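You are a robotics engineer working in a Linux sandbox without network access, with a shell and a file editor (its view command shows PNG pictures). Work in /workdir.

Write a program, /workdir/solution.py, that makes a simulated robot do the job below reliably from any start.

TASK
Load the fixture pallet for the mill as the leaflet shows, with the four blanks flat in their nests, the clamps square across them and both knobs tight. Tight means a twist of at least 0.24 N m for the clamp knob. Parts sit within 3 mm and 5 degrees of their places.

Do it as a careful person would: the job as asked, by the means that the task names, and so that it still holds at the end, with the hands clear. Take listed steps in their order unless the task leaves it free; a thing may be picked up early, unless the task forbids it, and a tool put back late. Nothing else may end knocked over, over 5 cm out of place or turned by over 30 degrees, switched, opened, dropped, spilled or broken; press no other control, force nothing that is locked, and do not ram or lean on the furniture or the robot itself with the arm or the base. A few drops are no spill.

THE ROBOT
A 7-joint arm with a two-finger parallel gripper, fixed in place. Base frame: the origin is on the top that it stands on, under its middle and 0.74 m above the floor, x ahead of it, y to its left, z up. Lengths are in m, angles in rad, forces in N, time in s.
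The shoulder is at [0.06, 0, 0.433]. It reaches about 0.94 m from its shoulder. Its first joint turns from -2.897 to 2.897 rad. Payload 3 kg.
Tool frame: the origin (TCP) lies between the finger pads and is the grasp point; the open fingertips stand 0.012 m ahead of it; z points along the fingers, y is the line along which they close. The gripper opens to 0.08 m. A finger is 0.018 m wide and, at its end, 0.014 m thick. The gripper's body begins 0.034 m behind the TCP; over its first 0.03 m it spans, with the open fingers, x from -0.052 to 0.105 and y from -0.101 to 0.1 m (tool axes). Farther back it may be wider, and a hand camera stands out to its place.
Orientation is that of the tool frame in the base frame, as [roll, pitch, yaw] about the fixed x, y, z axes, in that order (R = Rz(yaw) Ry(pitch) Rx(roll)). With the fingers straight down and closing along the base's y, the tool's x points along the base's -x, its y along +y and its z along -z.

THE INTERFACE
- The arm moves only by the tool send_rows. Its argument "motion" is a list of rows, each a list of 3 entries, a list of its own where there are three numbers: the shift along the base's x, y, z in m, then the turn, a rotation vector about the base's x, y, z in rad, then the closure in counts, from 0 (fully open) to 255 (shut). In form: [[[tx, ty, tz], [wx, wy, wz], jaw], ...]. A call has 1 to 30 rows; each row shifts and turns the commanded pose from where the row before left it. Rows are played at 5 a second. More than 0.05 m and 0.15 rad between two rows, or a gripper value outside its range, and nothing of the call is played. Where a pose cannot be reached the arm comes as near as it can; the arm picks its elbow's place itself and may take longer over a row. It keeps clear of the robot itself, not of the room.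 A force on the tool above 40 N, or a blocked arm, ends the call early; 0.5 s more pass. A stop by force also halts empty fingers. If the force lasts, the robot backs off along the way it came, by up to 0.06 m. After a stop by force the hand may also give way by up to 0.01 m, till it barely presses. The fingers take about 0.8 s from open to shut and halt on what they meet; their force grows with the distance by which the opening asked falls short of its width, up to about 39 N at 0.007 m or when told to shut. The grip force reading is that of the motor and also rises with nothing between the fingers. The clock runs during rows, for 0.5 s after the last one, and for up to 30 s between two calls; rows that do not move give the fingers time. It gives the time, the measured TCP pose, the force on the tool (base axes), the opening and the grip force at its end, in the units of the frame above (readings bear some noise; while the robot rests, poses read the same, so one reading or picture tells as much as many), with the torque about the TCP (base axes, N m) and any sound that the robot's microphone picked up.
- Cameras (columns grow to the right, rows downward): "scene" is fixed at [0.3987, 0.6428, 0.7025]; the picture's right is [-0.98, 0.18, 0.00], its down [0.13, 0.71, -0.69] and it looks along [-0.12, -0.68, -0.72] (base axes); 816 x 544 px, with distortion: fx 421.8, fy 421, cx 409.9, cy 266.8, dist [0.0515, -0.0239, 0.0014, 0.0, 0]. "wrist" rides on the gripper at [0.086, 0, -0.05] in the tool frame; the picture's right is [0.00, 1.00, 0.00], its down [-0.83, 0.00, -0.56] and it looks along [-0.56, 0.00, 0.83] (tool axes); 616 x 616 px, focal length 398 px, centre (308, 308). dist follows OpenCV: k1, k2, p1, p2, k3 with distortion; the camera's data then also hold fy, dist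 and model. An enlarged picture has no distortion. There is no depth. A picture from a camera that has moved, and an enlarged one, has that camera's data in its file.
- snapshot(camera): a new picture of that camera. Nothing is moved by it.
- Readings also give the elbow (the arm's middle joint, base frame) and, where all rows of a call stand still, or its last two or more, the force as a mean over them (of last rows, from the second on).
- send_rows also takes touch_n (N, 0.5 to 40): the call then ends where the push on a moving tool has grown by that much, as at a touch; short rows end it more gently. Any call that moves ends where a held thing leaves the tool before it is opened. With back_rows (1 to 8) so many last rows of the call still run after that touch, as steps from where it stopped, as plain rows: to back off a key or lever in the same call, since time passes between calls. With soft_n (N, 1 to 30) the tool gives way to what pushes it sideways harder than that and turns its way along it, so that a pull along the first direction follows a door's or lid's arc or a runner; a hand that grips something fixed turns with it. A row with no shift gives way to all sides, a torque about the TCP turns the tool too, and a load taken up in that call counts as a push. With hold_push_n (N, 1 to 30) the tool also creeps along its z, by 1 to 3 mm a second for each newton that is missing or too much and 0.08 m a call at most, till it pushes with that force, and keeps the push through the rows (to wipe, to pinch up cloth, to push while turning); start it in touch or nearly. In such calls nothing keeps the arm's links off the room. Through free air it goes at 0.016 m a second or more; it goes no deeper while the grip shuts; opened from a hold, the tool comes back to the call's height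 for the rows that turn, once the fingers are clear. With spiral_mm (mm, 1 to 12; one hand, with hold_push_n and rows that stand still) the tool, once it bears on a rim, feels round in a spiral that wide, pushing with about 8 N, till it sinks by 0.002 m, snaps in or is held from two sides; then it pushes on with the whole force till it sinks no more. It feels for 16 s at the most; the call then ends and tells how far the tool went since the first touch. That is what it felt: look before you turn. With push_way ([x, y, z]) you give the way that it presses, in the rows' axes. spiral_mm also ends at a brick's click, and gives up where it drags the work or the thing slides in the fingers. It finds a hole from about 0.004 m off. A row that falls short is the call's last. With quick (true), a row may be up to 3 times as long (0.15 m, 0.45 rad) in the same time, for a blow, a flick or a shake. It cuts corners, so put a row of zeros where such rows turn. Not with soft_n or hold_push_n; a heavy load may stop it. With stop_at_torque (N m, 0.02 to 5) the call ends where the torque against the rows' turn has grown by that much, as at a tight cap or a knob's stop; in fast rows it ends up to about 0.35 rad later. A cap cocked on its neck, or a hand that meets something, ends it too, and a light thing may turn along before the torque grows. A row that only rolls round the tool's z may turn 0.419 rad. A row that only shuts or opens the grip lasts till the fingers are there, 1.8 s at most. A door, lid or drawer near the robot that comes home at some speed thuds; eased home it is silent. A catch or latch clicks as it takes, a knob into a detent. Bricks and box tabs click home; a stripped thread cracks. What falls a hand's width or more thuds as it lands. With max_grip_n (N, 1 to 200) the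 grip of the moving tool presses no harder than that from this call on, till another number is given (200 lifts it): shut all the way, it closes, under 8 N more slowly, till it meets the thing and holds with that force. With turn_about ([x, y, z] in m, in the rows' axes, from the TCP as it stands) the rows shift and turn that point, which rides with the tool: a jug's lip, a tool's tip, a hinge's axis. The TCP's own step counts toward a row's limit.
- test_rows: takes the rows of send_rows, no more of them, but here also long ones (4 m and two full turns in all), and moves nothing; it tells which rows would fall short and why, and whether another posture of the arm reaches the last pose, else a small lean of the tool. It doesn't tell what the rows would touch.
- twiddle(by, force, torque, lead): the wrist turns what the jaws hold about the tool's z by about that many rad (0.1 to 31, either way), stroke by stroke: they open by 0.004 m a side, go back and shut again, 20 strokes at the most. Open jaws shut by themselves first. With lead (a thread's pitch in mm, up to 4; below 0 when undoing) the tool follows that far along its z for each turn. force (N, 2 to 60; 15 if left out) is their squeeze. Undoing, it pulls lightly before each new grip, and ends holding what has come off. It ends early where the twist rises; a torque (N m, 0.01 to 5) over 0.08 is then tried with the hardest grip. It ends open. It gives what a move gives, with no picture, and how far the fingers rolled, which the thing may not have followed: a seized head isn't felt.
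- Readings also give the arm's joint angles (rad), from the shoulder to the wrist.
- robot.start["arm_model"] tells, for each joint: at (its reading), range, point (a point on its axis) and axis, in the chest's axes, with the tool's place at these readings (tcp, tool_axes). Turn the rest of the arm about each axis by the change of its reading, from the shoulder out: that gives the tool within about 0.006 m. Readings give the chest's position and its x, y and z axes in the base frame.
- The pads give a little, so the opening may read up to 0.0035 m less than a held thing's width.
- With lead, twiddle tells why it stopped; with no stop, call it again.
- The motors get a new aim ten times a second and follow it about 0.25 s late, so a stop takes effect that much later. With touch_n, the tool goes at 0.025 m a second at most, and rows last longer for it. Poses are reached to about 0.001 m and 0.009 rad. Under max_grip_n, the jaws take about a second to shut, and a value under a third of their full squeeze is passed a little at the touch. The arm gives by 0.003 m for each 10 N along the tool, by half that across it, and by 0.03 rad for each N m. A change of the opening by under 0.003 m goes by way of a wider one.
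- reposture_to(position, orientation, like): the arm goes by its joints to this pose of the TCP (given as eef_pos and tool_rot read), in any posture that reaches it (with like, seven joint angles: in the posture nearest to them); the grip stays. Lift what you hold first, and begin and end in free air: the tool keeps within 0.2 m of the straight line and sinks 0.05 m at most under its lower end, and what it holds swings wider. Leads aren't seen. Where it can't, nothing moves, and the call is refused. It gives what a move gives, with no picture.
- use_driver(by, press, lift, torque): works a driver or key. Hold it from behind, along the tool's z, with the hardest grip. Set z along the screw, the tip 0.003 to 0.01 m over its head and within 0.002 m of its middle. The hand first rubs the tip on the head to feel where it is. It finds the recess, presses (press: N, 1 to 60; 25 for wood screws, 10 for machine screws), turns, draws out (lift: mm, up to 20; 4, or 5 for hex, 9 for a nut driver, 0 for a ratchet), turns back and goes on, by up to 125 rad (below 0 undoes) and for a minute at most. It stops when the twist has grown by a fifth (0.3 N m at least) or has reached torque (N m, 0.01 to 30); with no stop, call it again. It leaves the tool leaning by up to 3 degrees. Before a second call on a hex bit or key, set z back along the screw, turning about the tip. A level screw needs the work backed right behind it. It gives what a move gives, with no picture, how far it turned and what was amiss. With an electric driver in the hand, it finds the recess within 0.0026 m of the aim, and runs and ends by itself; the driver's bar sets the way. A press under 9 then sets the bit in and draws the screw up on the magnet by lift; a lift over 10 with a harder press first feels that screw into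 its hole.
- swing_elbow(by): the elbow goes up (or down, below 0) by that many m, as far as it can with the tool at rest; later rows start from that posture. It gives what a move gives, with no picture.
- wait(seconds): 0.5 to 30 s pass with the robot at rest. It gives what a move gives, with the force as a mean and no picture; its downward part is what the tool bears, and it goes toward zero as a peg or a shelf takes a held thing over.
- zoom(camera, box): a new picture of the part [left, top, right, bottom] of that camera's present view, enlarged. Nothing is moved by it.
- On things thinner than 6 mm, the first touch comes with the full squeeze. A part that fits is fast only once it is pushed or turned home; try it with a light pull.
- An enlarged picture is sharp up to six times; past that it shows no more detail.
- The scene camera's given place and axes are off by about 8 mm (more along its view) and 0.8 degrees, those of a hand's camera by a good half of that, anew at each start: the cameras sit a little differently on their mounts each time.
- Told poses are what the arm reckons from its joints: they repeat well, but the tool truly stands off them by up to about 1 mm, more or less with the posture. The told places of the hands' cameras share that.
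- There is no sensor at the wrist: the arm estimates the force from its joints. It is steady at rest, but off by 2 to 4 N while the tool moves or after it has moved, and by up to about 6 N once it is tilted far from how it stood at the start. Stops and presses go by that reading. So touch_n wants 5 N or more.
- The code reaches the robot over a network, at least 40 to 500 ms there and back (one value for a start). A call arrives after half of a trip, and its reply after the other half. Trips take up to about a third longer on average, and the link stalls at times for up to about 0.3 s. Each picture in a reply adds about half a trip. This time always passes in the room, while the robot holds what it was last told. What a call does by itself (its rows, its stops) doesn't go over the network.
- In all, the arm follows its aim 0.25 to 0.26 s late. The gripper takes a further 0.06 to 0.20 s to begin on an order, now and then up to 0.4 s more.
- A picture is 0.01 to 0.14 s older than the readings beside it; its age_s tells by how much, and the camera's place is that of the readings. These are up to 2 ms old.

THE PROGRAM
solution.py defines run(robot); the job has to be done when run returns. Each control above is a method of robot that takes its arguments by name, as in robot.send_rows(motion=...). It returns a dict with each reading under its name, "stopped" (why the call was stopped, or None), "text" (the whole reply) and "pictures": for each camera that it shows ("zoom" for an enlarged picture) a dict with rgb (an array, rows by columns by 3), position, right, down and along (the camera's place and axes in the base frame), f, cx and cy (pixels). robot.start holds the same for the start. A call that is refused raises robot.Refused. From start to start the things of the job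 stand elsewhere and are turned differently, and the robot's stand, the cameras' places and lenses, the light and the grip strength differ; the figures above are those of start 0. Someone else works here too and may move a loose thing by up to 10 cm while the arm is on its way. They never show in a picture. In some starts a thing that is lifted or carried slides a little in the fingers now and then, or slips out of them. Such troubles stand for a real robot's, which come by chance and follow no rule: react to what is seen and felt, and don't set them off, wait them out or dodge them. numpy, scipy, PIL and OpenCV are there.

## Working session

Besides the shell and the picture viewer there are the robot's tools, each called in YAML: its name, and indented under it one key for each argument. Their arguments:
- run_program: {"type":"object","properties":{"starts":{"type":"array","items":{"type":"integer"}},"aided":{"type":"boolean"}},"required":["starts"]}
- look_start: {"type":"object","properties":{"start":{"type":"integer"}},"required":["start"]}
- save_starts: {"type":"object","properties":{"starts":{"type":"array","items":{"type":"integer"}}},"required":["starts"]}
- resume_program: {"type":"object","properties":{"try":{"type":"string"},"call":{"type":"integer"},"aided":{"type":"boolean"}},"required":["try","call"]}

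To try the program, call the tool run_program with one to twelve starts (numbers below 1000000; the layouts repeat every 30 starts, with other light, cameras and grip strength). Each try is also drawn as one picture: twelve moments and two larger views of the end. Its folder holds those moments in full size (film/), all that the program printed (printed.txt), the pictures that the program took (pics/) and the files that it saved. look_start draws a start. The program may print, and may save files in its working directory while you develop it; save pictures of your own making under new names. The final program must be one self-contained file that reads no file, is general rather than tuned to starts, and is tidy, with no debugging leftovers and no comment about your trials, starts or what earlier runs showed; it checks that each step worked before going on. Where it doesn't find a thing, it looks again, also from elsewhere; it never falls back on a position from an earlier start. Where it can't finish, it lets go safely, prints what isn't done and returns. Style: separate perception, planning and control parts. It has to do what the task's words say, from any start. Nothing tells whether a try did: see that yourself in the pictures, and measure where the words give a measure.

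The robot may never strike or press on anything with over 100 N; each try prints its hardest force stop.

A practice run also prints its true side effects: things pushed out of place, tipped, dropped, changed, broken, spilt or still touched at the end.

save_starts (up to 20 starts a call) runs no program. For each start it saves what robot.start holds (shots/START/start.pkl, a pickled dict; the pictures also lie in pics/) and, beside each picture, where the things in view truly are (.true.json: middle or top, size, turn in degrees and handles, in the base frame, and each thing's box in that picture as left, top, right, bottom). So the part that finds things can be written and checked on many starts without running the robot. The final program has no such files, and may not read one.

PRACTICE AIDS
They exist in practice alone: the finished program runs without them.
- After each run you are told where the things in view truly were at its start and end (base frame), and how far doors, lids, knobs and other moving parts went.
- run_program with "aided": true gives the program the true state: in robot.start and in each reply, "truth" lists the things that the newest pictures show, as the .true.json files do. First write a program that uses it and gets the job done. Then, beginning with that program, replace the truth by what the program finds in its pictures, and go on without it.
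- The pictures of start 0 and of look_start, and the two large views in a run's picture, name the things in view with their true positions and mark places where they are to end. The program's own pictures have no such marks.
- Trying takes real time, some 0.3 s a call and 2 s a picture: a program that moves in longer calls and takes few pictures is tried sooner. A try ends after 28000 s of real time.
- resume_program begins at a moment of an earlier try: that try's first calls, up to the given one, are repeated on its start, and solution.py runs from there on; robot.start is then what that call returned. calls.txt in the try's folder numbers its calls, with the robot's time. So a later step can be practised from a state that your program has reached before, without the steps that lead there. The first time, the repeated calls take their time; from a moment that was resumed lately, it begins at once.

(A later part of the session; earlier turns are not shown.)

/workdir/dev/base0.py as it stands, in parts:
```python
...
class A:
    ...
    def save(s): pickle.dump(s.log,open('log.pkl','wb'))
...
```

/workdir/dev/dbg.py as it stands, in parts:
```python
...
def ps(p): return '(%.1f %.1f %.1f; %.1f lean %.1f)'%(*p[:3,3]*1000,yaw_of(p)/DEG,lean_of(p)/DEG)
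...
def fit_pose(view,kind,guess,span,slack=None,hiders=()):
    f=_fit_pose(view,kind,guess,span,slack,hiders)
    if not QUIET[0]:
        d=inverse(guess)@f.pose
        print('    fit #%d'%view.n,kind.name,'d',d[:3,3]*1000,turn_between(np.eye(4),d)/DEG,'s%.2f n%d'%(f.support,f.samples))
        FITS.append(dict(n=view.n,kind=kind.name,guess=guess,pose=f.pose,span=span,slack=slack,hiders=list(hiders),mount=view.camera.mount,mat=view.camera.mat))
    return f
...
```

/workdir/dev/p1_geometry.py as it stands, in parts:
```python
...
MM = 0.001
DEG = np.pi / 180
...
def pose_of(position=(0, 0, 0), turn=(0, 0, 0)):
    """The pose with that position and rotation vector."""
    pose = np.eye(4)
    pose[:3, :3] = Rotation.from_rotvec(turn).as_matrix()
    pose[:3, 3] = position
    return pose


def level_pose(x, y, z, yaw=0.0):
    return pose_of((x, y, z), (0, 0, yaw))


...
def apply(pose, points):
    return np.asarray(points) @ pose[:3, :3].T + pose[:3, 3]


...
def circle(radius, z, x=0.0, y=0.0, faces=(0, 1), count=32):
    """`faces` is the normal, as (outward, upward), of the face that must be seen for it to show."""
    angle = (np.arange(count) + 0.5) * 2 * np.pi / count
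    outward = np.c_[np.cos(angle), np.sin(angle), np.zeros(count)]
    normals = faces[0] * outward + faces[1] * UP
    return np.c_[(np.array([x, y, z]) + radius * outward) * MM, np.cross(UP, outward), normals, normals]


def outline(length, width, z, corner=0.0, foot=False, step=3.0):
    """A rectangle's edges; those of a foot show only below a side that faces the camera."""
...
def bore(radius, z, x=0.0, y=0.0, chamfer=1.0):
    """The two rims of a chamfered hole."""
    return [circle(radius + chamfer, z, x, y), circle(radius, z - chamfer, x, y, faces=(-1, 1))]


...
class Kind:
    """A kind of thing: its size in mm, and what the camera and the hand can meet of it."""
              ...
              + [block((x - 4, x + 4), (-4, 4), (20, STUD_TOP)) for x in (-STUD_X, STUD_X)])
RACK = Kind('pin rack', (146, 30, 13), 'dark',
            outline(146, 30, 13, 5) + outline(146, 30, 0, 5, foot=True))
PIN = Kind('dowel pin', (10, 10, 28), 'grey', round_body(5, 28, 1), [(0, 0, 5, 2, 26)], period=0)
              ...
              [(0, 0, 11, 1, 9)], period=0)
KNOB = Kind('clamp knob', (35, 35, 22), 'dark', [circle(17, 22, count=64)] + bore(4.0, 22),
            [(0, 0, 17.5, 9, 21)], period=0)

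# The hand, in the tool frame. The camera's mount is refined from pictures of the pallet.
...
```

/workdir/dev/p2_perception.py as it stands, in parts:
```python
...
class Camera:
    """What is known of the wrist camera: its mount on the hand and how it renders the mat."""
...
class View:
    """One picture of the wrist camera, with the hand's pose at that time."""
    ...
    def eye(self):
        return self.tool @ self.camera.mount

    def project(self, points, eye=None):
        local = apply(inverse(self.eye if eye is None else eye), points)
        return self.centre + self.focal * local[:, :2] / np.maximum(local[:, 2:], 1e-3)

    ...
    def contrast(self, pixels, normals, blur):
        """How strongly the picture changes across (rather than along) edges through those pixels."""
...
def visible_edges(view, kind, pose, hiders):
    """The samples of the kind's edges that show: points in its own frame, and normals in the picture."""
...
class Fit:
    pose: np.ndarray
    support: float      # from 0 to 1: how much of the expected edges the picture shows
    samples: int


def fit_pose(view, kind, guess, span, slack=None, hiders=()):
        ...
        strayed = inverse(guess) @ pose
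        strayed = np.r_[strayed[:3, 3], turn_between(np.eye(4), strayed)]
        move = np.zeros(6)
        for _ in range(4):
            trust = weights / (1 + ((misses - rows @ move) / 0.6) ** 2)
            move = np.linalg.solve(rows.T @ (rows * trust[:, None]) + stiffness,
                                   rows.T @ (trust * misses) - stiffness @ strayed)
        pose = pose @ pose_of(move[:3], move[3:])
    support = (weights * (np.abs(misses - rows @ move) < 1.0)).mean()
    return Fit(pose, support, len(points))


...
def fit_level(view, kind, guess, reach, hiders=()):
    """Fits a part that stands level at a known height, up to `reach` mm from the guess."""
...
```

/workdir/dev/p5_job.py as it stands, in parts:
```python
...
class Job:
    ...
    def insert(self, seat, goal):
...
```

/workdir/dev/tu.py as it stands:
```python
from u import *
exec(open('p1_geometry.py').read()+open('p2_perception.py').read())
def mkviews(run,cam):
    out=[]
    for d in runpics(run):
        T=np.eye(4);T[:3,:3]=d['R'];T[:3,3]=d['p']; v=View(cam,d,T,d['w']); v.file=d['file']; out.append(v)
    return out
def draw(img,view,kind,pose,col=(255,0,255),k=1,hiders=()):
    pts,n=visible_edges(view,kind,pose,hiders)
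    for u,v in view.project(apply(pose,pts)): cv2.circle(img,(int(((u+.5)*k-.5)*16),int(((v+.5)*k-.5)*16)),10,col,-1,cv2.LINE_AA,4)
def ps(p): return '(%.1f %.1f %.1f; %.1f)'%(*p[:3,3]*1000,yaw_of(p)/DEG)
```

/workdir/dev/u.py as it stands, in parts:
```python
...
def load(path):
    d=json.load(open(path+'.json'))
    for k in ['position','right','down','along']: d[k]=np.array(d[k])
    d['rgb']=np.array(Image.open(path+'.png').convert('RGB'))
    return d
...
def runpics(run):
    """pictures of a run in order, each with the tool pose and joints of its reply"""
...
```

View /tmp/m2.png

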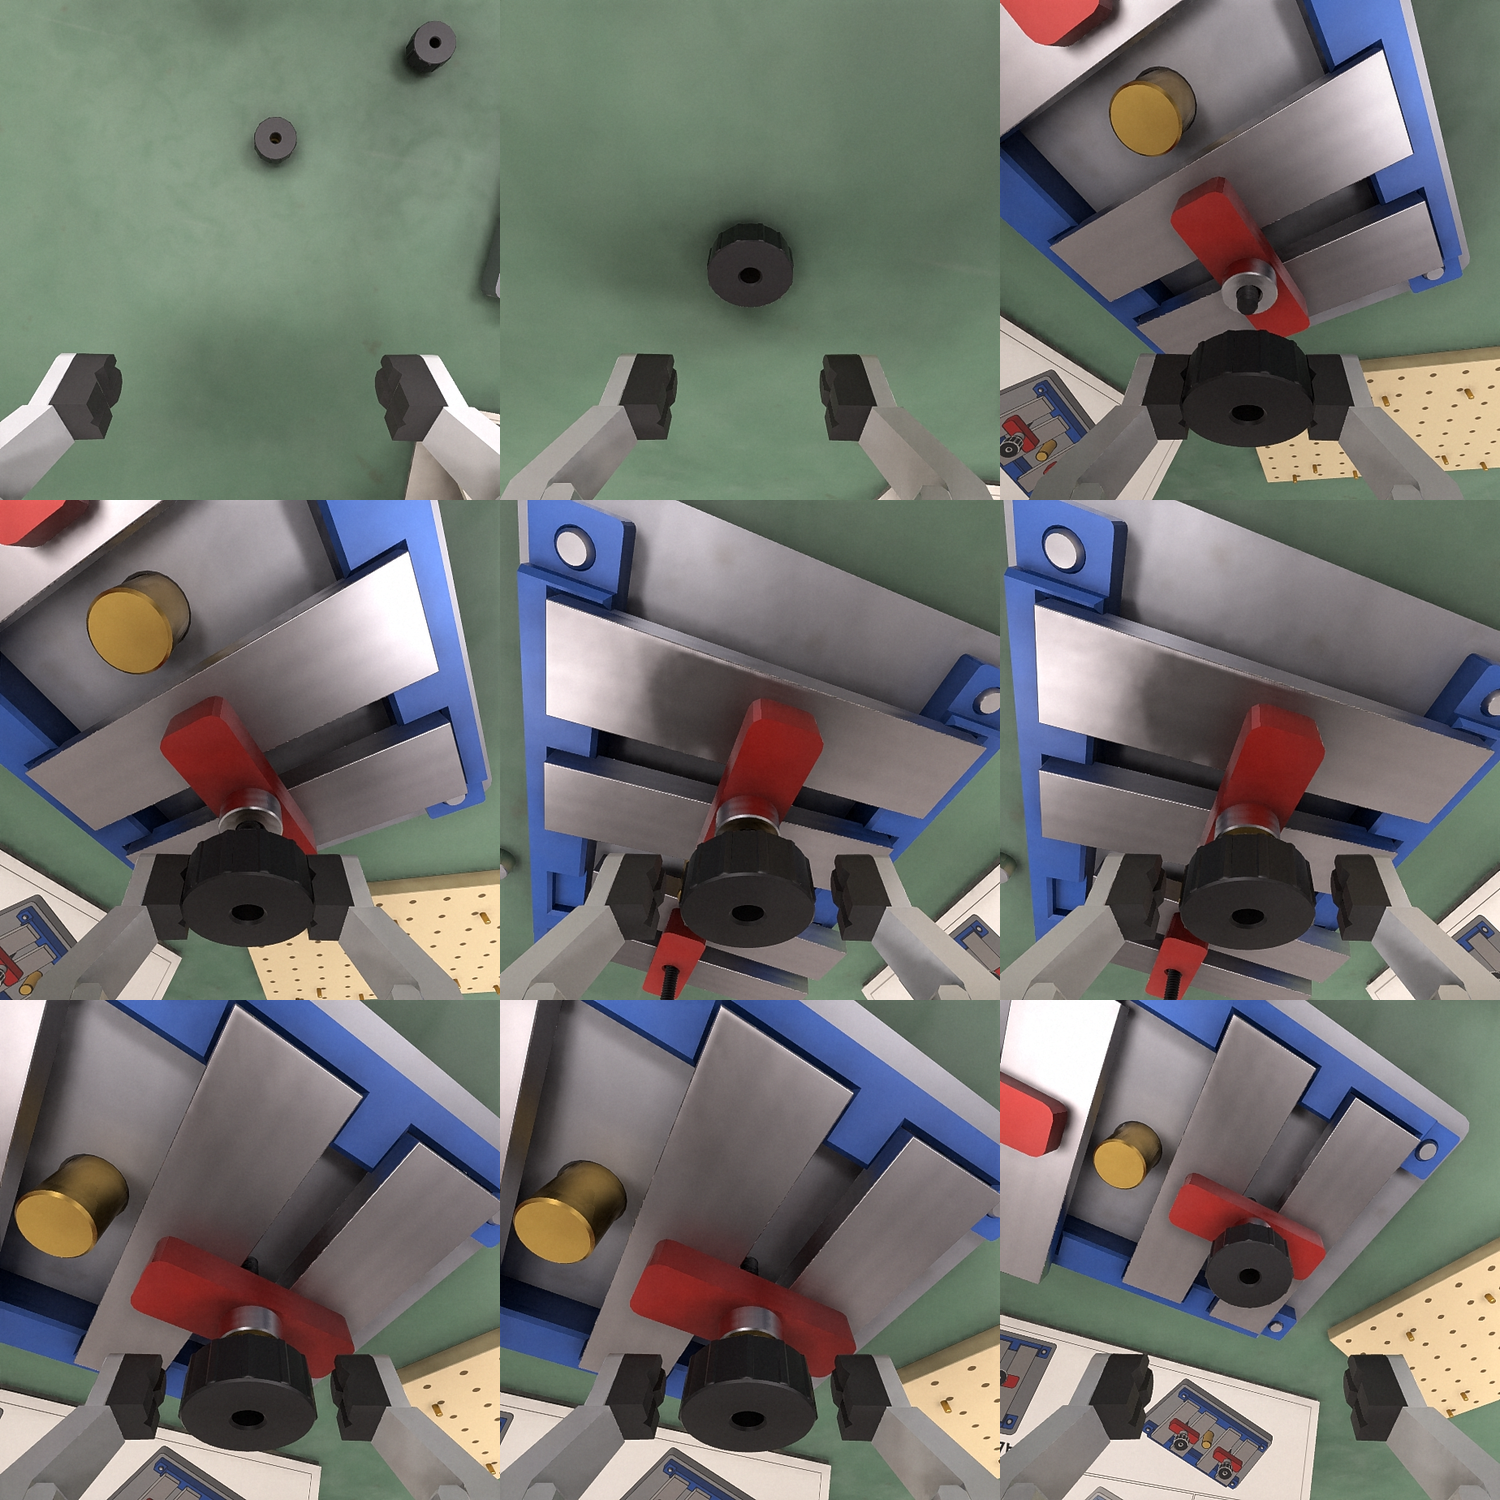

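```bash
cd /workdir/dev; cat > ov.py <<'E'
# usage: ov.py run out cols size fitidx...   overlays logged fits (magenta) and guesses (cyan) on crops
import sys
from tu import *
run=sys.argv[1]; cols=int(sys.argv[3]); S=int(sys.argv[4])
F=pickle.load(open(run+'/fits.pkl','rb')); cam=Camera(); cam.mount=F[0]['mount']; cam.mat=F[0]['mat']
KINDS={k.name:k for k in globals().values() if isinstance(k,Kind)}
P=runpics(run)
def view(n):
    d=P[n]; T=np.eye(4);T[:3,:3]=d['R'];T[:3,3]=d['p']; return View(cam,d,T,d['w'])
ims=[]
for a in sys.argv[5:]:
    n,name=a.split(':'); n=int(n)
    f=[x for x in F if x['n']==n and name in x['kind']][-1]; v=view(n); kind=KINDS[f['kind']]
    px=v.project(apply(f['pose'],kind.edges[:,:3])).clip(0,615); c=(px.min(0)+px.max(0))/2; h=int(max(np.ptp(px,axis=0))/2+22); k=S/(2*h)
    M=np.array([[k,0,-k*(c[0]-h)],[0,k,-k*(c[1]-h)]])
    img=cv2.warpAffine(((v.rgb/255.)**0.6*255).astype(np.uint8),M,(S,S),flags=cv2.INTER_CUBIC)
    for pose,col in ((f['guess'],(0,255,255)),(f['pose'],(255,0,255))):
        pts,_=visible_edges(v,kind,pose,f['hiders'])
        for u,w in v.project(apply(pose,pts))@M[:,:2].T+M[:,2]: cv2.circle(img,(int(u*16),int(w*16)),14,col,-1,cv2.LINE_AA,4)
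    cv2.putText(img,a,(5,20),0,0.6,(255,255,0),2); ims.append(img)
while len(ims)%cols: ims.append(ims[0]*0)
Image.fromarray(np.vstack([np.hstack(ims[i:i+cols]) for i in range(0,len(ims),cols)])).save(sys.argv[2])
E
ls ../runs/010_start0/pics | head -30 | tr '\n' ' '; python3 ov.py ../runs/008_start0 /tmp/o1.png 3 500 10:pin 11:pin 12:pin 49:collar 50:collar 51:collar
```

```text
282_wrist.json 282_wrist.png 285_wrist.json 285_wrist.png 287_wrist.json 287_wrist.png 290_wrist.json 290_wrist.png 297_wrist.json 297_wrist.png 300_wrist.json 300_wrist.png 303_wrist.json 303_wrist.png 306_wrist.json 306_wrist.png 309_wrist.json 309_wrist.png 311_wrist.json 311_wrist.png 313_wrist.json 313_wrist.png 
```

View /tmp/o1.png

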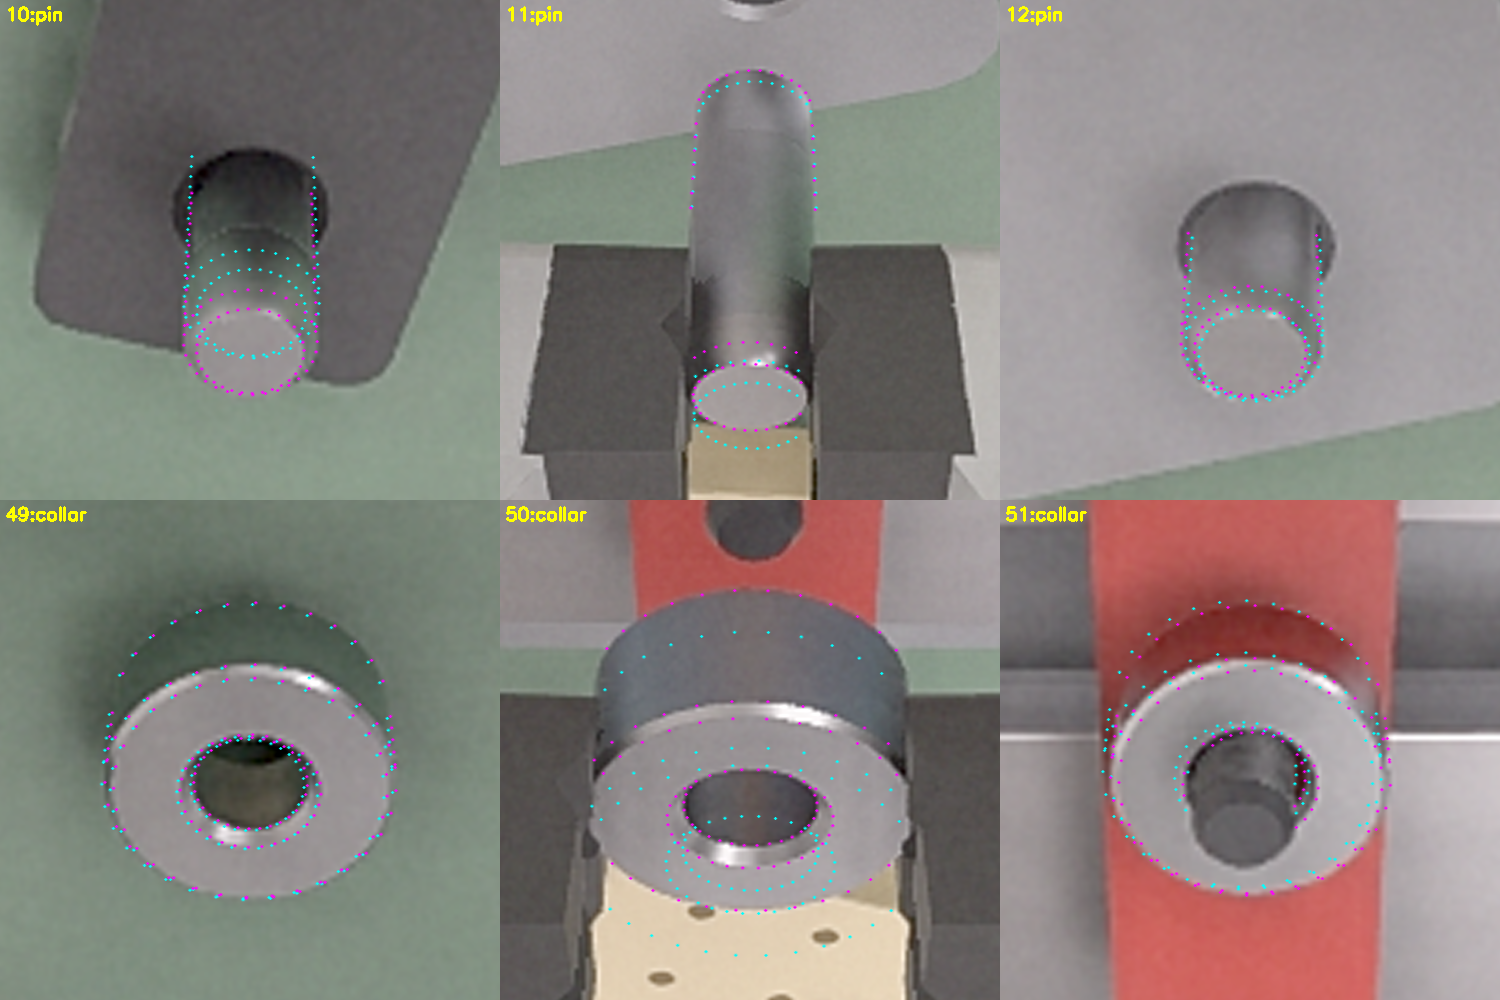

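```bash
cd /workdir/dev; cat > /tmp/k.py <<'E'
import sys; sys.path.insert(0,'/workdir/dev')
from tu import *
run='../runs/010_start0'
F=pickle.load(open(run+'/fits.pkl','rb')); cam=Camera(); cam.mount=F[0]['mount']; cam.mat=F[0]['mat']
log=pickle.load(open(run+'/log.pkl','rb')); fs=sorted(glob.glob(run+'/pics/*wrist.png'))[2:]
V=[];last=None
for e in log:
    if 'eef_pos' in e: last=e
    if e['tag']=='snapshot':
        d=dict(e['pictures']['wrist']); d['rgb']=np.array(Image.open(fs[len(V)] if len(V)<len(fs) else fs[-1]).convert('RGB'))
        T=pose_of(last['eef_pos'],Rot.from_euler('xyz',last['tool_rot']).as_rotvec()); V.append((d,T,last['grip_width']))
print(len(V),len(fs))
fs=sorted(glob.glob(run+'/pics/*wrist.png'))[-len(V):]
V=[View(cam,dict(d,rgb=np.array(Image.open(f).convert('RGB'))),T,w) for (d,T,w),f in zip(V,fs)]
pal=[x for x in F if x['kind']=='pallet'][-1]['guess']
stud=pal@pose_of((0.069,0,0.068))
def crop(v,pose,S=750):
    px=v.project(apply(pose,KNOB.edges[:,:3])); c=(px.min(0)+px.max(0))/2; h=int(max(np.ptp(px,axis=0))/2*1.5); k=S/(2*h); c[1]-=h*.2
    M=np.array([[k,0,-k*(c[0]-h)],[0,k,-k*(c[1]-h)]])
    img=cv2.warpAffine(((v.rgb/255.)**0.45*255).astype(np.uint8),M,(S,S),flags=cv2.INTER_CUBIC)
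    for r,z,col in ((17,22,(255,0,255)),(4,22,(255,0,255)),(17.5,8,(0,255,255)),(8,0,(255,255,0))):
        for u,w in v.project(apply(pose,circle(r,z)[:,:3]))@M[:,:2].T+M[:,2]: cv2.circle(img,(int(u*16),int(w*16)),20,col,-1,cv2.LINE_AA,4)
    return img
k2=[x for x in F if 'knob' in x['kind']][1]['pose']
Image.fromarray(np.vstack([np.hstack([crop(V[2],k2),crop(V[1],k2)]),np.hstack([crop(V[7],stud),crop(V[9],stud)])])).save('/tmp/o1.png')
E
python3 /tmp/k.py
```

```text
10 9
```

View /tmp/o1.png

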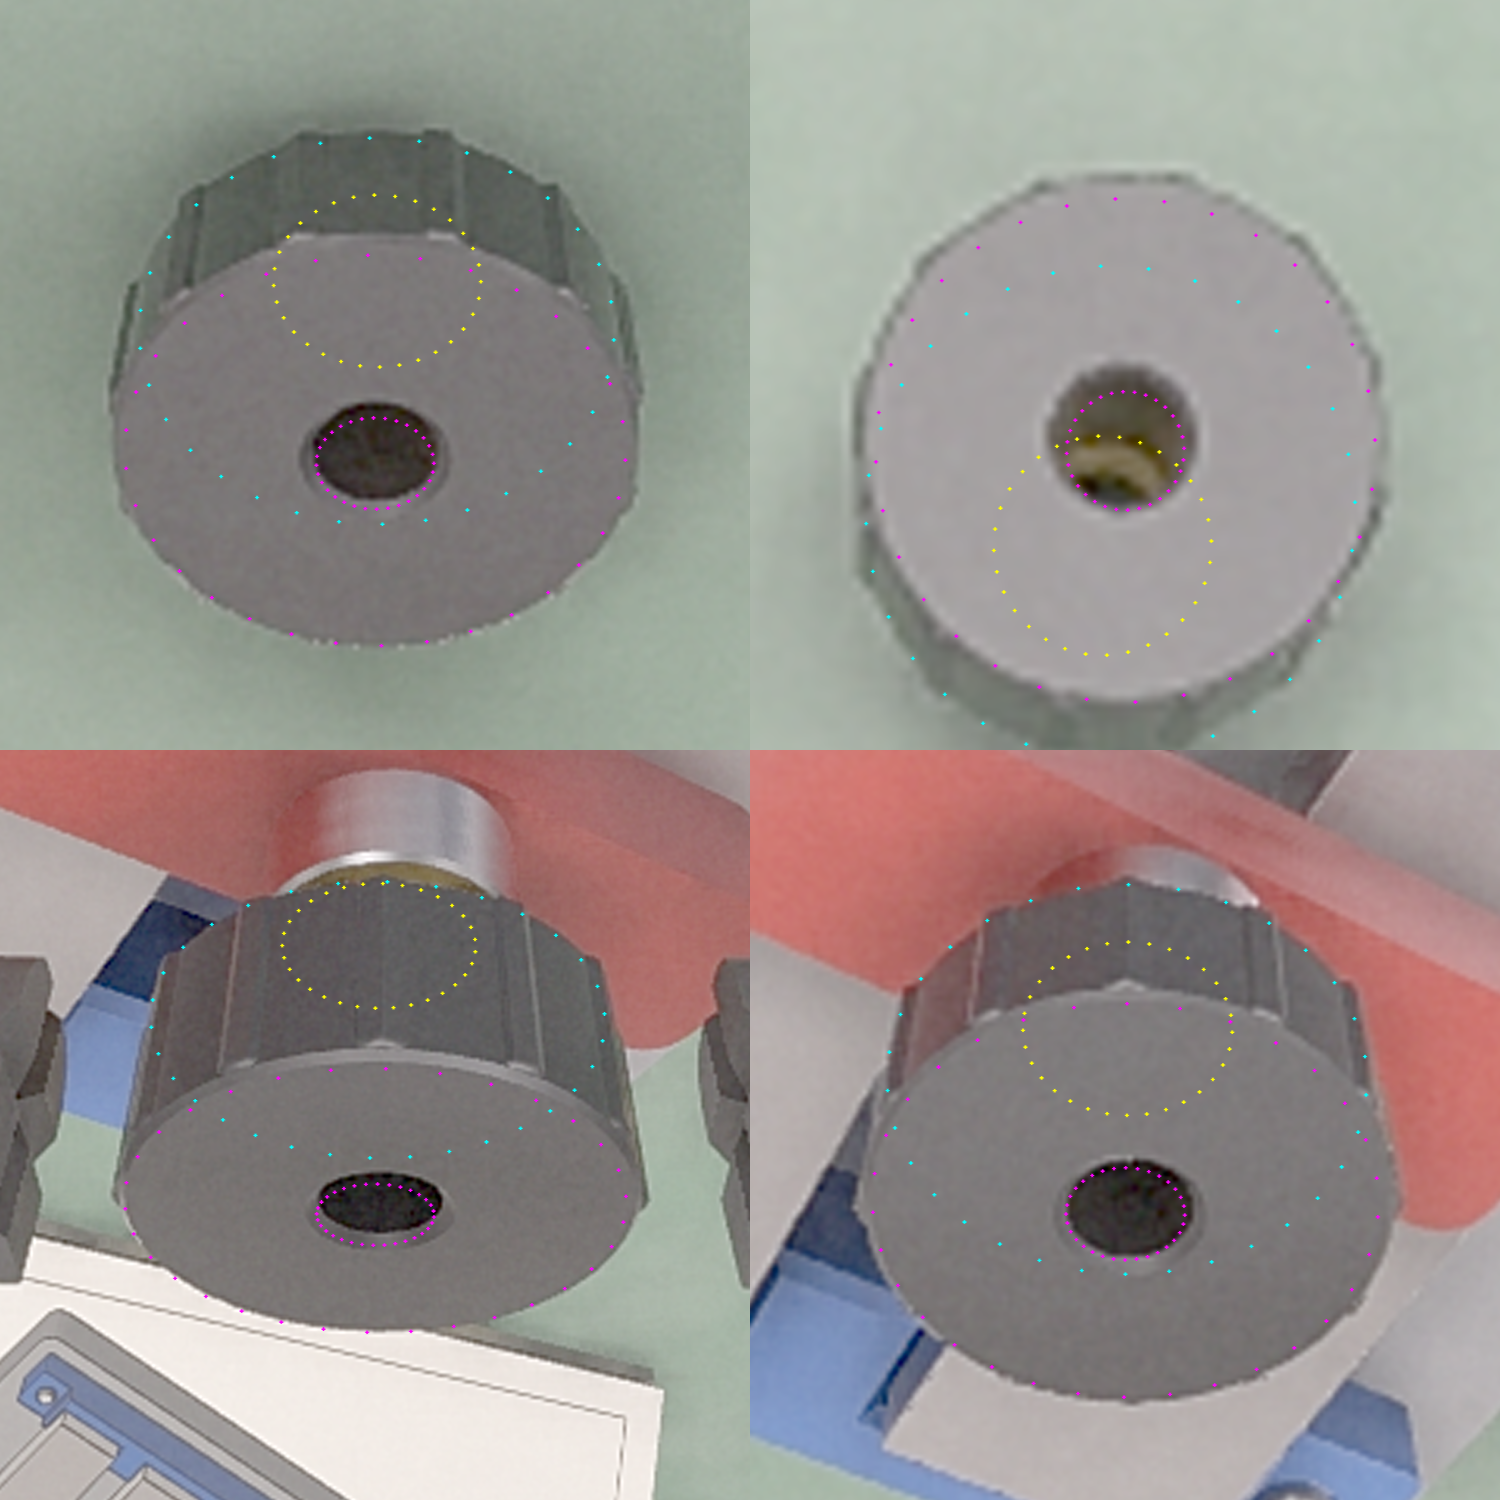

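```bash
cd /workdir; ls shots/0 shots/0/pics; python3 - <<'E'
import json,glob,numpy as np
for s in range(20):
    T={}
    for f in glob.glob(f'shots/{s}/pics/*.true.json'):
        d=json.load(open(f)); d=d if isinstance(d,list) else d.get('things',d)
        for t in d: T[(t['name'] if 'name' in t else t['kind'],tuple(t.get('middle',t.get('top'))))]=t
    if s==0: print(list(T.values())[0], [t for k,t in T.items() if 'knob' in k[0] or 'stand' in k[0] or 'collar' in k[0]][:3])
    def m(n): 
        a=[k[1][:2] for k in T if n in k[0]]; return np.array(a)
    def pol(p): return '%.2f@%.0f'%(np.hypot(p[0]-.06,p[1]),np.degrees(np.arctan2(p[1],p[0]-.06)))
    print(s,'|',' '.join(n+':'+','.join(pol(p) for p in (m(n) if n not in('blank','pin') else [m(n).mean(0)])) for n in ('pallet','blank','pin','nest','bridge','knob','collar','post') if len(m(n))))
E
```

```text
shots/0:
pics
start.pkl

shots/0/pics:
000_scene.json
000_scene.png
000_scene.true.json
000_wrist.json
000_wrist.png
000_wrist.true.jsonTraceback (most recent call last):
  File "<stdin>", line 6, in <module>
TypeError: 'NoneType' object is not iterable
```

```bash
cd /workdir; head -c 700 shots/0/pics/000_scene.true.json | tr -d ' \n'; echo; python3 - <<'E'
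import json,glob,numpy as np
for s in range(20):
    T={}
    for f in glob.glob(f'shots/{s}/pics/*.true.json'):
        d=json.load(open(f)); d=d if isinstance(d,list) else d.get('things',d)
        for t in d:
            p=[v for k,v in t.items() if k.startswith(('middle','top'))]
            n=[v for v in t.values() if isinstance(v,str)][0]
            if p: T[(n,tuple(p[0]))]=t
    def m(n): 
        a=[k[1][:2] for k in T if n in k[0]]; return np.array(a)
    def pol(p): return '%.2f@%.0f'%(np.hypot(p[0]-.06,p[1]),np.degrees(np.arctan2(p[1],p[0]-.06)))
    print(s,'|',' '.join(n+':'+','.join(pol(p) for p in (m(n) if n not in('blank','pin') else [m(n).mean(0)])) for n in ('pallet','blank','pin','nest','bridge','knob','collar','post') if len(m(n))))
E
```

```text
{"time_s":0.0,"things":[{"name":"nestbar","centre":[0.418,0.021,0.009],"size":[0.282,0.025,0.018],"yaw":-45.0,"tilt":0,"foot_top_z":[0.0,0.018],"box":[300,254,406,321]},{"name":"nestbar","centre":[0.475,-0.134,0.009],"size":[0.282,0.025,0.018],"yaw":139.0,"tilt":0,"foot_top_z":[0.0,0.018],"box":[274,217,373,268]},{"name":"barblank","centre":[0.758,0.452,0.018],"size":[0.15,0.038,0.012],"yaw":-155.0,"tilt":0,"foot_top_z":[0.012,0.024],"box":[98,503,184,549]},{"name":"barblank","centre":[0.785,0.394,0.018],"size":[0.15,0.038,0.012],"yaw":-155.0,"tilt":0,"foot_top_z":[0.012,0.024],"box":[44,464,171,549
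0 | 
1 | 
2 | 
3 | 
4 | 
5 | 
6 | 
7 | 
8 | 
9 | 
10 | 
11 | 
12 | 
13 | 
14 | 
15 | 
16 | 
17 | 
18 | 
19 | 
```

```bash
cd /workdir; python3 - <<'E'
import json,glob,numpy as np
S={}
for s in range(20):
    T={}
    for f in glob.glob(f'shots/{s}/pics/*.true.json'):
        for t in json.load(open(f))['things']: T[(t['name'],tuple(t['centre']))]=t; S.setdefault(t['name'],set()).add(tuple(t['size']))
    def m(n): 
        a=[k[1][:2] for k in T if n in k[0]]; return np.array(a)
    def pol(p): return '%.2f@%.0f'%(np.hypot(p[0]-.06,p[1]),np.degrees(np.arctan2(p[1],p[0]-.06)))
    print(s,'|',' '.join(n+':'+','.join(pol(p) for p in (m(n) if n not in('blank','pin') else [m(n).mean(0)])) for n in ('pallet','blank','pin','nest','bridge','knob','collar','post') if len(m(n))))
print(S)
E
```

```text
0 | blank:0.82@26 pin:0.53@37 nest:0.36@3,0.44@-18 bridge:0.24@40,0.23@-17 knob:0.26@5 collar:0.41@25,0.34@29 post:0.41@34
1 | blank:0.78@32 pin:0.57@34 nest:0.32@6,0.33@-10 bridge:0.14@22,0.17@-6 knob:0.30@-22 collar:0.36@30,0.41@27 post:0.45@33
2 | blank:0.80@-24 pin:0.54@-14 nest:0.39@-55,0.42@-66 bridge:0.24@-27,0.25@-76 knob:0.44@-79 collar:0.41@-18,0.35@-21 post:0.46@-23
3 | blank:0.80@28 pin:0.53@35 nest:0.35@-1,0.35@-14 bridge:0.21@38,0.13@1 knob:0.23@-26 collar:0.36@31,0.37@40 post:0.43@28
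4 | blank:0.79@26 pin:0.54@36 nest:0.36@-1,0.33@-11 bridge:0.14@-4,0.22@-16 knob:0.30@-21 collar:0.39@30,0.34@36 post:0.43@34
5 | blank:0.78@31 pin:0.48@38 nest:0.38@-3,0.32@-7 bridge:0.17@-16,0.22@-29 knob:0.31@-18 collar:0.40@26,0.36@38 post:0.50@31
6 | blank:0.76@32 pin:0.54@35 nest:0.36@-1,0.32@-10 bridge:0.16@35,0.18@-21 knob:0.26@-24 collar:0.36@34,0.36@24 post:0.42@33
7 | blank:0.76@31 pin:0.54@33 nest:0.38@-4,0.31@-8 bridge:0.21@28,0.20@-23 knob:0.42@-29 collar:0.38@29,0.41@38 post:0.43@30
8 | blank:0.79@32 pin:0.48@38 nest:0.32@6,0.38@-14 bridge:0.21@8,0.23@-16 knob:0.31@-19 collar:0.38@32,0.38@25 post:0.44@30
9 | blank:0.80@26 pin:0.55@32 nest:0.35@-0,0.32@-8 bridge:0.19@25,0.20@-26 knob:0.30@-28 collar:0.44@38,0.34@24 post:0.45@29
10 | blank:0.77@31 pin:0.56@36 nest:0.32@7,0.39@-16 bridge:0.16@37,0.23@4 knob:0.23@-25 collar:0.38@32,0.33@27 post:0.43@27
11 | blank:0.78@28 pin:0.56@34 nest:0.37@-2,0.32@-9 bridge:0.20@26,0.23@-19 knob:0.29@-27 collar:0.40@37,0.32@32 post:0.43@31
12 | blank:0.76@30 pin:0.55@31 nest:0.37@-1,0.34@-9 bridge:0.24@42,0.16@1 knob:0.20@-22 collar:0.37@32,0.39@26 post:0.42@35
13 | blank:0.79@23 pin:0.58@36 nest:0.39@-4,0.30@-8 bridge:0.13@8,0.22@-23 knob:0.29@-28 collar:0.38@28,0.33@35 post:0.42@34
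14 | blank:0.81@26 pin:0.52@37 nest:0.34@-0,0.33@-10 bridge:0.13@-9,0.24@-24 knob:0.30@-22 collar:0.37@35,0.43@25 post:0.53@31
15 | blank:0.81@28 pin:0.54@34 nest:0.36@-2,0.29@-5 bridge:0.13@-0,0.17@-20 knob:0.24@-18 collar:0.37@26,0.32@25 post:0.41@34
16 | blank:0.82@26 pin:0.58@33 nest:0.38@-2,0.27@0 bridge:0.15@-20,0.23@-16 knob:0.30@-21 collar:0.39@34,0.35@23 post:0.44@33
17 | blank:0.79@24 pin:0.54@36 nest:0.36@-4,0.33@-10 bridge:0.16@-24,0.20@13 knob:0.29@-24 collar:0.38@33,0.43@33 post:0.48@29
18 | blank:0.80@28 pin:0.54@37 nest:0.35@1,0.28@-2 bridge:0.16@-2,0.22@-22 knob:0.31@-25 collar:0.42@33,0.38@25 post:0.43@26
19 | blank:0.79@31 pin:0.55@36 nest:0.38@-4,0.31@-7 bridge:0.15@4,0.21@-25 knob:0.30@-20 collar:0.40@27,0.35@21 post:0.43@34
{'nest bar': {(0.282, 0.025, 0.018)}, 'bar blank': {(0.15, 0.038, 0.012)}, 'dowel pin': {(0.01, 0.01, 0.028)}, 'setting post': {(0.024, 0.024, 0.038)}, 'bridge clamp': {(0.08, 0.024, 0.014)}, 'thrust collar': {(0.022, 0.021, 0.01)}, 'clamp knob': {(0.036, 0.034, 0.022)}}
```

```bash
cd /workdir/dev; mkdir -p v1 && cp p*.py dbg.py v1/; python3 - <<'E'
s=open('p1_geometry.py').read()
s=s.replace("""KNOB = Kind('clamp knob', (35, 35, 22), 'dark', [circle(17, 22, count=64)] + bore(4.0, 22),
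            [(0, 0, 17.5, 9, 21)], period=0)""","""KNOB = Kind('clamp knob', (35, 35, 22), 'dark',
            [circle(17.4, 22, count=64), circle(17.7, 8, faces=(1, 0))] + bore(4.3, 22, chamfer=0.7),
            [(0, 0, 17.7, 9, 21)], period=0)""")
s=s.replace("""RACK = Kind('pin rack', (146, 30, 13), 'dark',
            outline(146, 30, 13, 5) + outline(146, 30, 0, 5, foot=True))""","""RACK = Kind('pin rack', (150, 30, 13), 'dark',
            outline(150, 30, 13, 5) + outline(150, 30, 0, 5, foot=True))""")
open('p1_geometry.py','w').write(s)
s=open('p2_perception.py').read()
s=s.replace("""    support = (weights * (np.abs(misses - rows @ move) < 1.0)).mean()
    return Fit(pose, support, len(points))""","""    agree = weights * (np.abs(misses - rows @ move) < 1.0)
    facing = np.einsum('ij,ijk->ik', normals, shifts / np.linalg.norm(shifts, axis=1, keepdims=True).clip(1e-9))
    support = min(agree @ facing[:, axis] ** 2 / (facing[:, axis] @ facing[:, axis] + 1) for axis in (0, 1))
    return Fit(pose, support, len(points))""")
s=s.replace("how much of the expected edges the picture shows","how well the picture bears out the edges, lengthwise and across")
open('p2_perception.py','w').write(s)
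E
cat > /tmp/r.py <<'E'
import sys; sys.path.insert(0,'/workdir/dev')
from tu import *
run='../runs/008_start0'
F=pickle.load(open(run+'/fits.pkl','rb')); cam=Camera(); cam.mount=F[0]['mount']; cam.mat=F[0]['mat']
V=mkviews(run,cam)
rack=level_pose(0.4857,0.3212,-0.0005,19*DEG)
ims=[]
for n in (0,3,6,10,13,16,19,21):
    v=V[n]; px=v.project(apply(rack,RACK.edges[:,:3])).clip(0,615); c=(px.min(0)+px.max(0))/2; h=int(max(np.ptp(px,axis=0))/2+12); S=400;k=S/(2*h)
    M=np.array([[k,0,-k*(c[0]-h)],[0,k,-k*(c[1]-h)]])
    img=cv2.warpAffine(((v.rgb/255.)**0.6*255).astype(np.uint8),M,(S,S),flags=cv2.INTER_CUBIC)
    pts,_=visible_edges(v,RACK,rack,())
    for u,w in v.project(apply(rack,pts))@M[:,:2].T+M[:,2]: cv2.circle(img,(int(u*16),int(w*16)),12,(255,0,255),-1,cv2.LINE_AA,4)
    ims.append(img)
    f=fit_level(v,RACK,rack,6); print(n,ps(f.pose),f.support)
Image.fromarray(np.vstack([np.hstack(ims[:4]),np.hstack(ims[4:])])).save('/tmp/o1.png')
KINDS={k.name:k for k in list(globals().values()) if isinstance(k,Kind)}
for f in F:
    if f['kind']!='pallet': 
        g=fit_pose(V[f['n']],KINDS[f['kind']],f['guess'],f['span'],f['slack'],f['hiders']); print(f['n'],f['kind'].split()[-1],'%.2f'%g.support,end='; ')
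E
python3 /tmp/r.py
```

```text
0 (486.3 322.8 -0.5; 19.1) 0.3639925467805472
3 (484.0 319.6 -0.5; 19.1) 0.22891729698286778
6 (485.6 321.0 -0.5; 18.9) 0.22288395377556275
10 (486.6 322.8 -0.5; 19.1) 0.3637496091103811
13 (483.8 321.9 -0.5; 19.0) 0.2655605681162152
16 (483.9 321.9 -0.5; 19.0) 0.4257055293988948
19 (484.3 321.6 -0.5; 19.0) 0.502007753515514
21 (485.7 321.2 -0.5; 19.0) 0.0
10 pin 0.35; 11 pin 0.49; 12 pin 0.37; 13 pin 0.47; 14 pin 0.47; 15 pin 0.48; 16 pin 0.46; 17 pin 0.57; 18 pin 0.49; 19 pin 0.49; 20 pin 0.54; 21 pin 0.47; 22 bar 0.61; 22 bar 0.45; 23 bar 0.32; 24 bar 0.68; 25 bar 0.57; 25 bar 0.36; 26 bar 0.35; 27 bar 0.58; 28 post 0.56; 29 post 0.69; 30 post 0.58; 31 blank 0.27; 32 blank 0.34; 33 blank 0.20; 34 blank 0.24; 35 blank 0.39; 36 blank 0.30; 37 blank 0.41; 38 blank 0.67; 39 blank 0.79; 40 blank 0.42; 41 blank 0.60; 42 blank 0.77; 43 clamp 0.79; 44 clamp 0.74; 45 clamp 0.67; 46 clamp 0.79; 47 clamp 0.69; 48 clamp 0.51; 49 collar 0.50; 50 collar 0.71; 51 collar 0.65; 52 collar 0.57; 
```

View /tmp/o1.png

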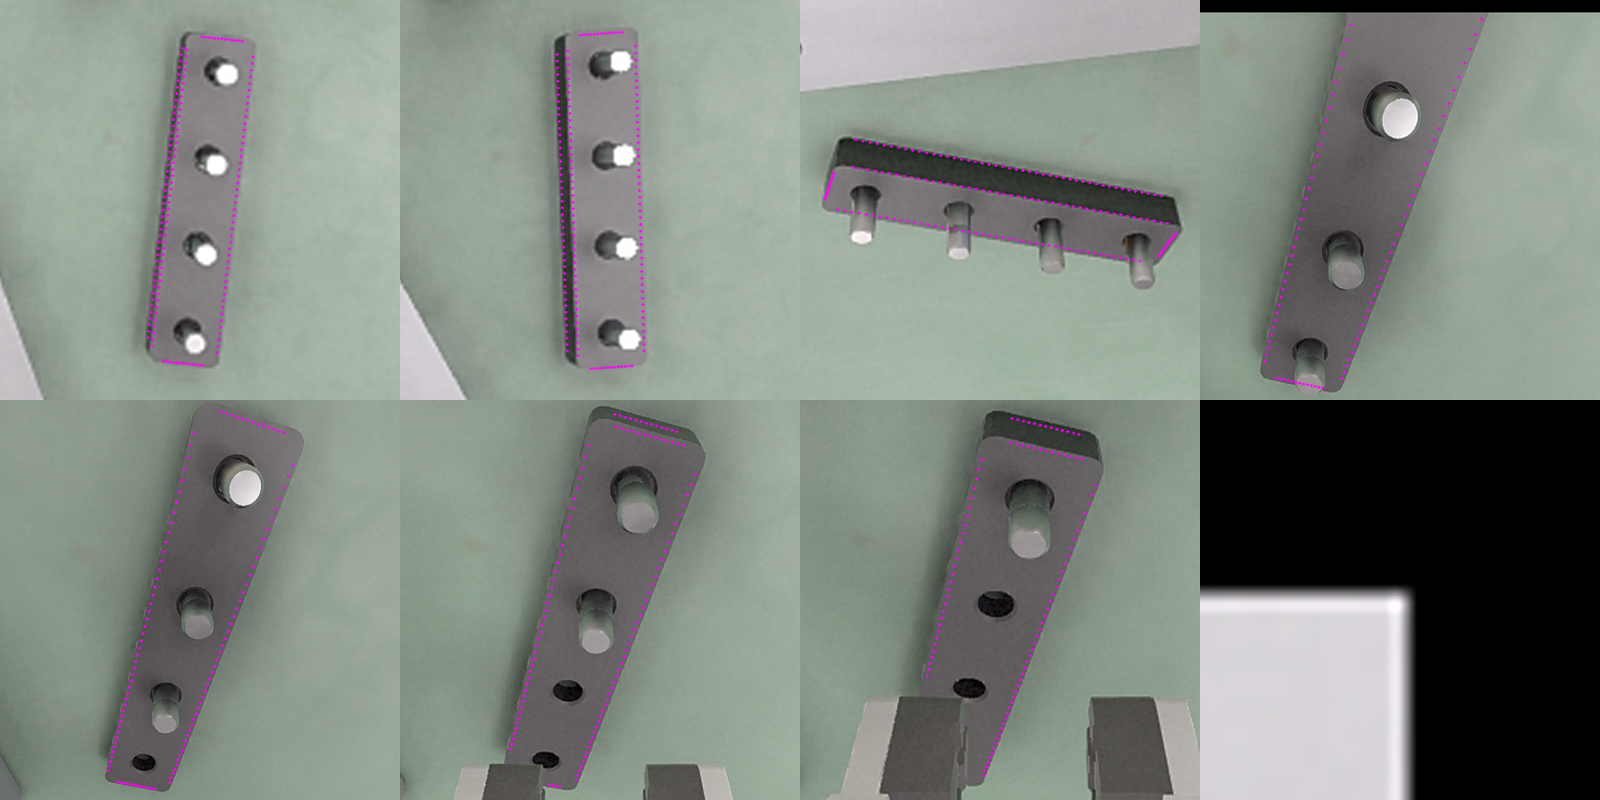

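```bash
cd /workdir/dev; cat > /tmp/r.py <<'E'
import sys; sys.path.insert(0,'/workdir/dev')
from tu import *
run='../runs/008_start0'
F=pickle.load(open(run+'/fits.pkl','rb')); cam=Camera(); cam.mount=F[0]['mount']; cam.mat=F[0]['mat']
V=mkviews(run,cam)
rack=level_pose(0.4857,0.3212,-0.0003,19*DEG)
for L,W,H in product((154,156),(32,34),(14,)):
    K=Kind('r',(L,W,H),'dark',outline(L,W,H,5)+outline(L,W,0,5,foot=True))
    fs=[fit_level(V[n],K,rack,3) for n in (0,3,6,10,13,16,19)]
    print(L,W,H,np.round([f.support for f in fs],2),np.round(np.std([f.pose[:2,3] for f in fs],axis=0)*1000,2))
E
python3 /tmp/r.py
```

```text
154 32 14 [0.57 0.34 0.65 0.4  0.5  0.61 0.68] [1.02 0.28]
154 34 14 [0.55 0.35 0.61 0.45 0.49 0.48 0.57] [0.99 0.94]
156 32 14 [0.37 0.24 0.34 0.4  0.29 0.63 0.71] [1.56 0.52]
156 34 14 [0.39 0.27 0.3  0.45 0.49 0.48 0.56] [1.87 0.81]
```

```bash
cd /workdir/dev; cat > /tmp/r.py <<'E'
import sys; sys.path.insert(0,'/workdir/dev')
from tu import *
from scipy.optimize import minimize
run='../runs/008_start0'
F=pickle.load(open(run+'/fits.pkl','rb')); cam=Camera(); cam.mount=F[0]['mount']; cam.mat=F[0]['mat']
V=mkviews(run,cam)
def score(K,pose,vs,blur):
    t=0
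    for v in vs:
        p,n=visible_edges(v,K,pose,()); c=v.contrast(v.project(apply(pose,p))[:,None],n,blur)[:,0]; t+=(c/(c+0.1)).mean()
    return t/len(vs)
def f(x,blur):
    L,W,H=x[:3]; K=Kind('r',(L,W,H),'dark',outline(L,W,H,5)+outline(L,W,0,5,foot=True))
    return -score(K,level_pose(x[3]*MM,x[4]*MM,-0.0003,x[5]*DEG),[V[n] for n in (0,3,6,10,13,16,19)],blur)
x=np.array([154,33,14,485.5,321,19])
for blur in (2.0,1.0,1.0):
    x=minimize(f,x,args=(blur,),method='Nelder-Mead',options=dict(initial_simplex=np.vstack([x,x+np.eye(6)*0.5]),xatol=0.02,fatol=1e-4)).x; print(x)
E
python3 /tmp/r.py
```

```text
[152.9823  32.1024  13.8095 485.7035 321.0156  19.0929]
[152.0239  32.0467  13.7285 485.2362 320.8906  19.0183]
[152.0339  32.0402  13.7179 485.2467 320.9001  19.0164]
```

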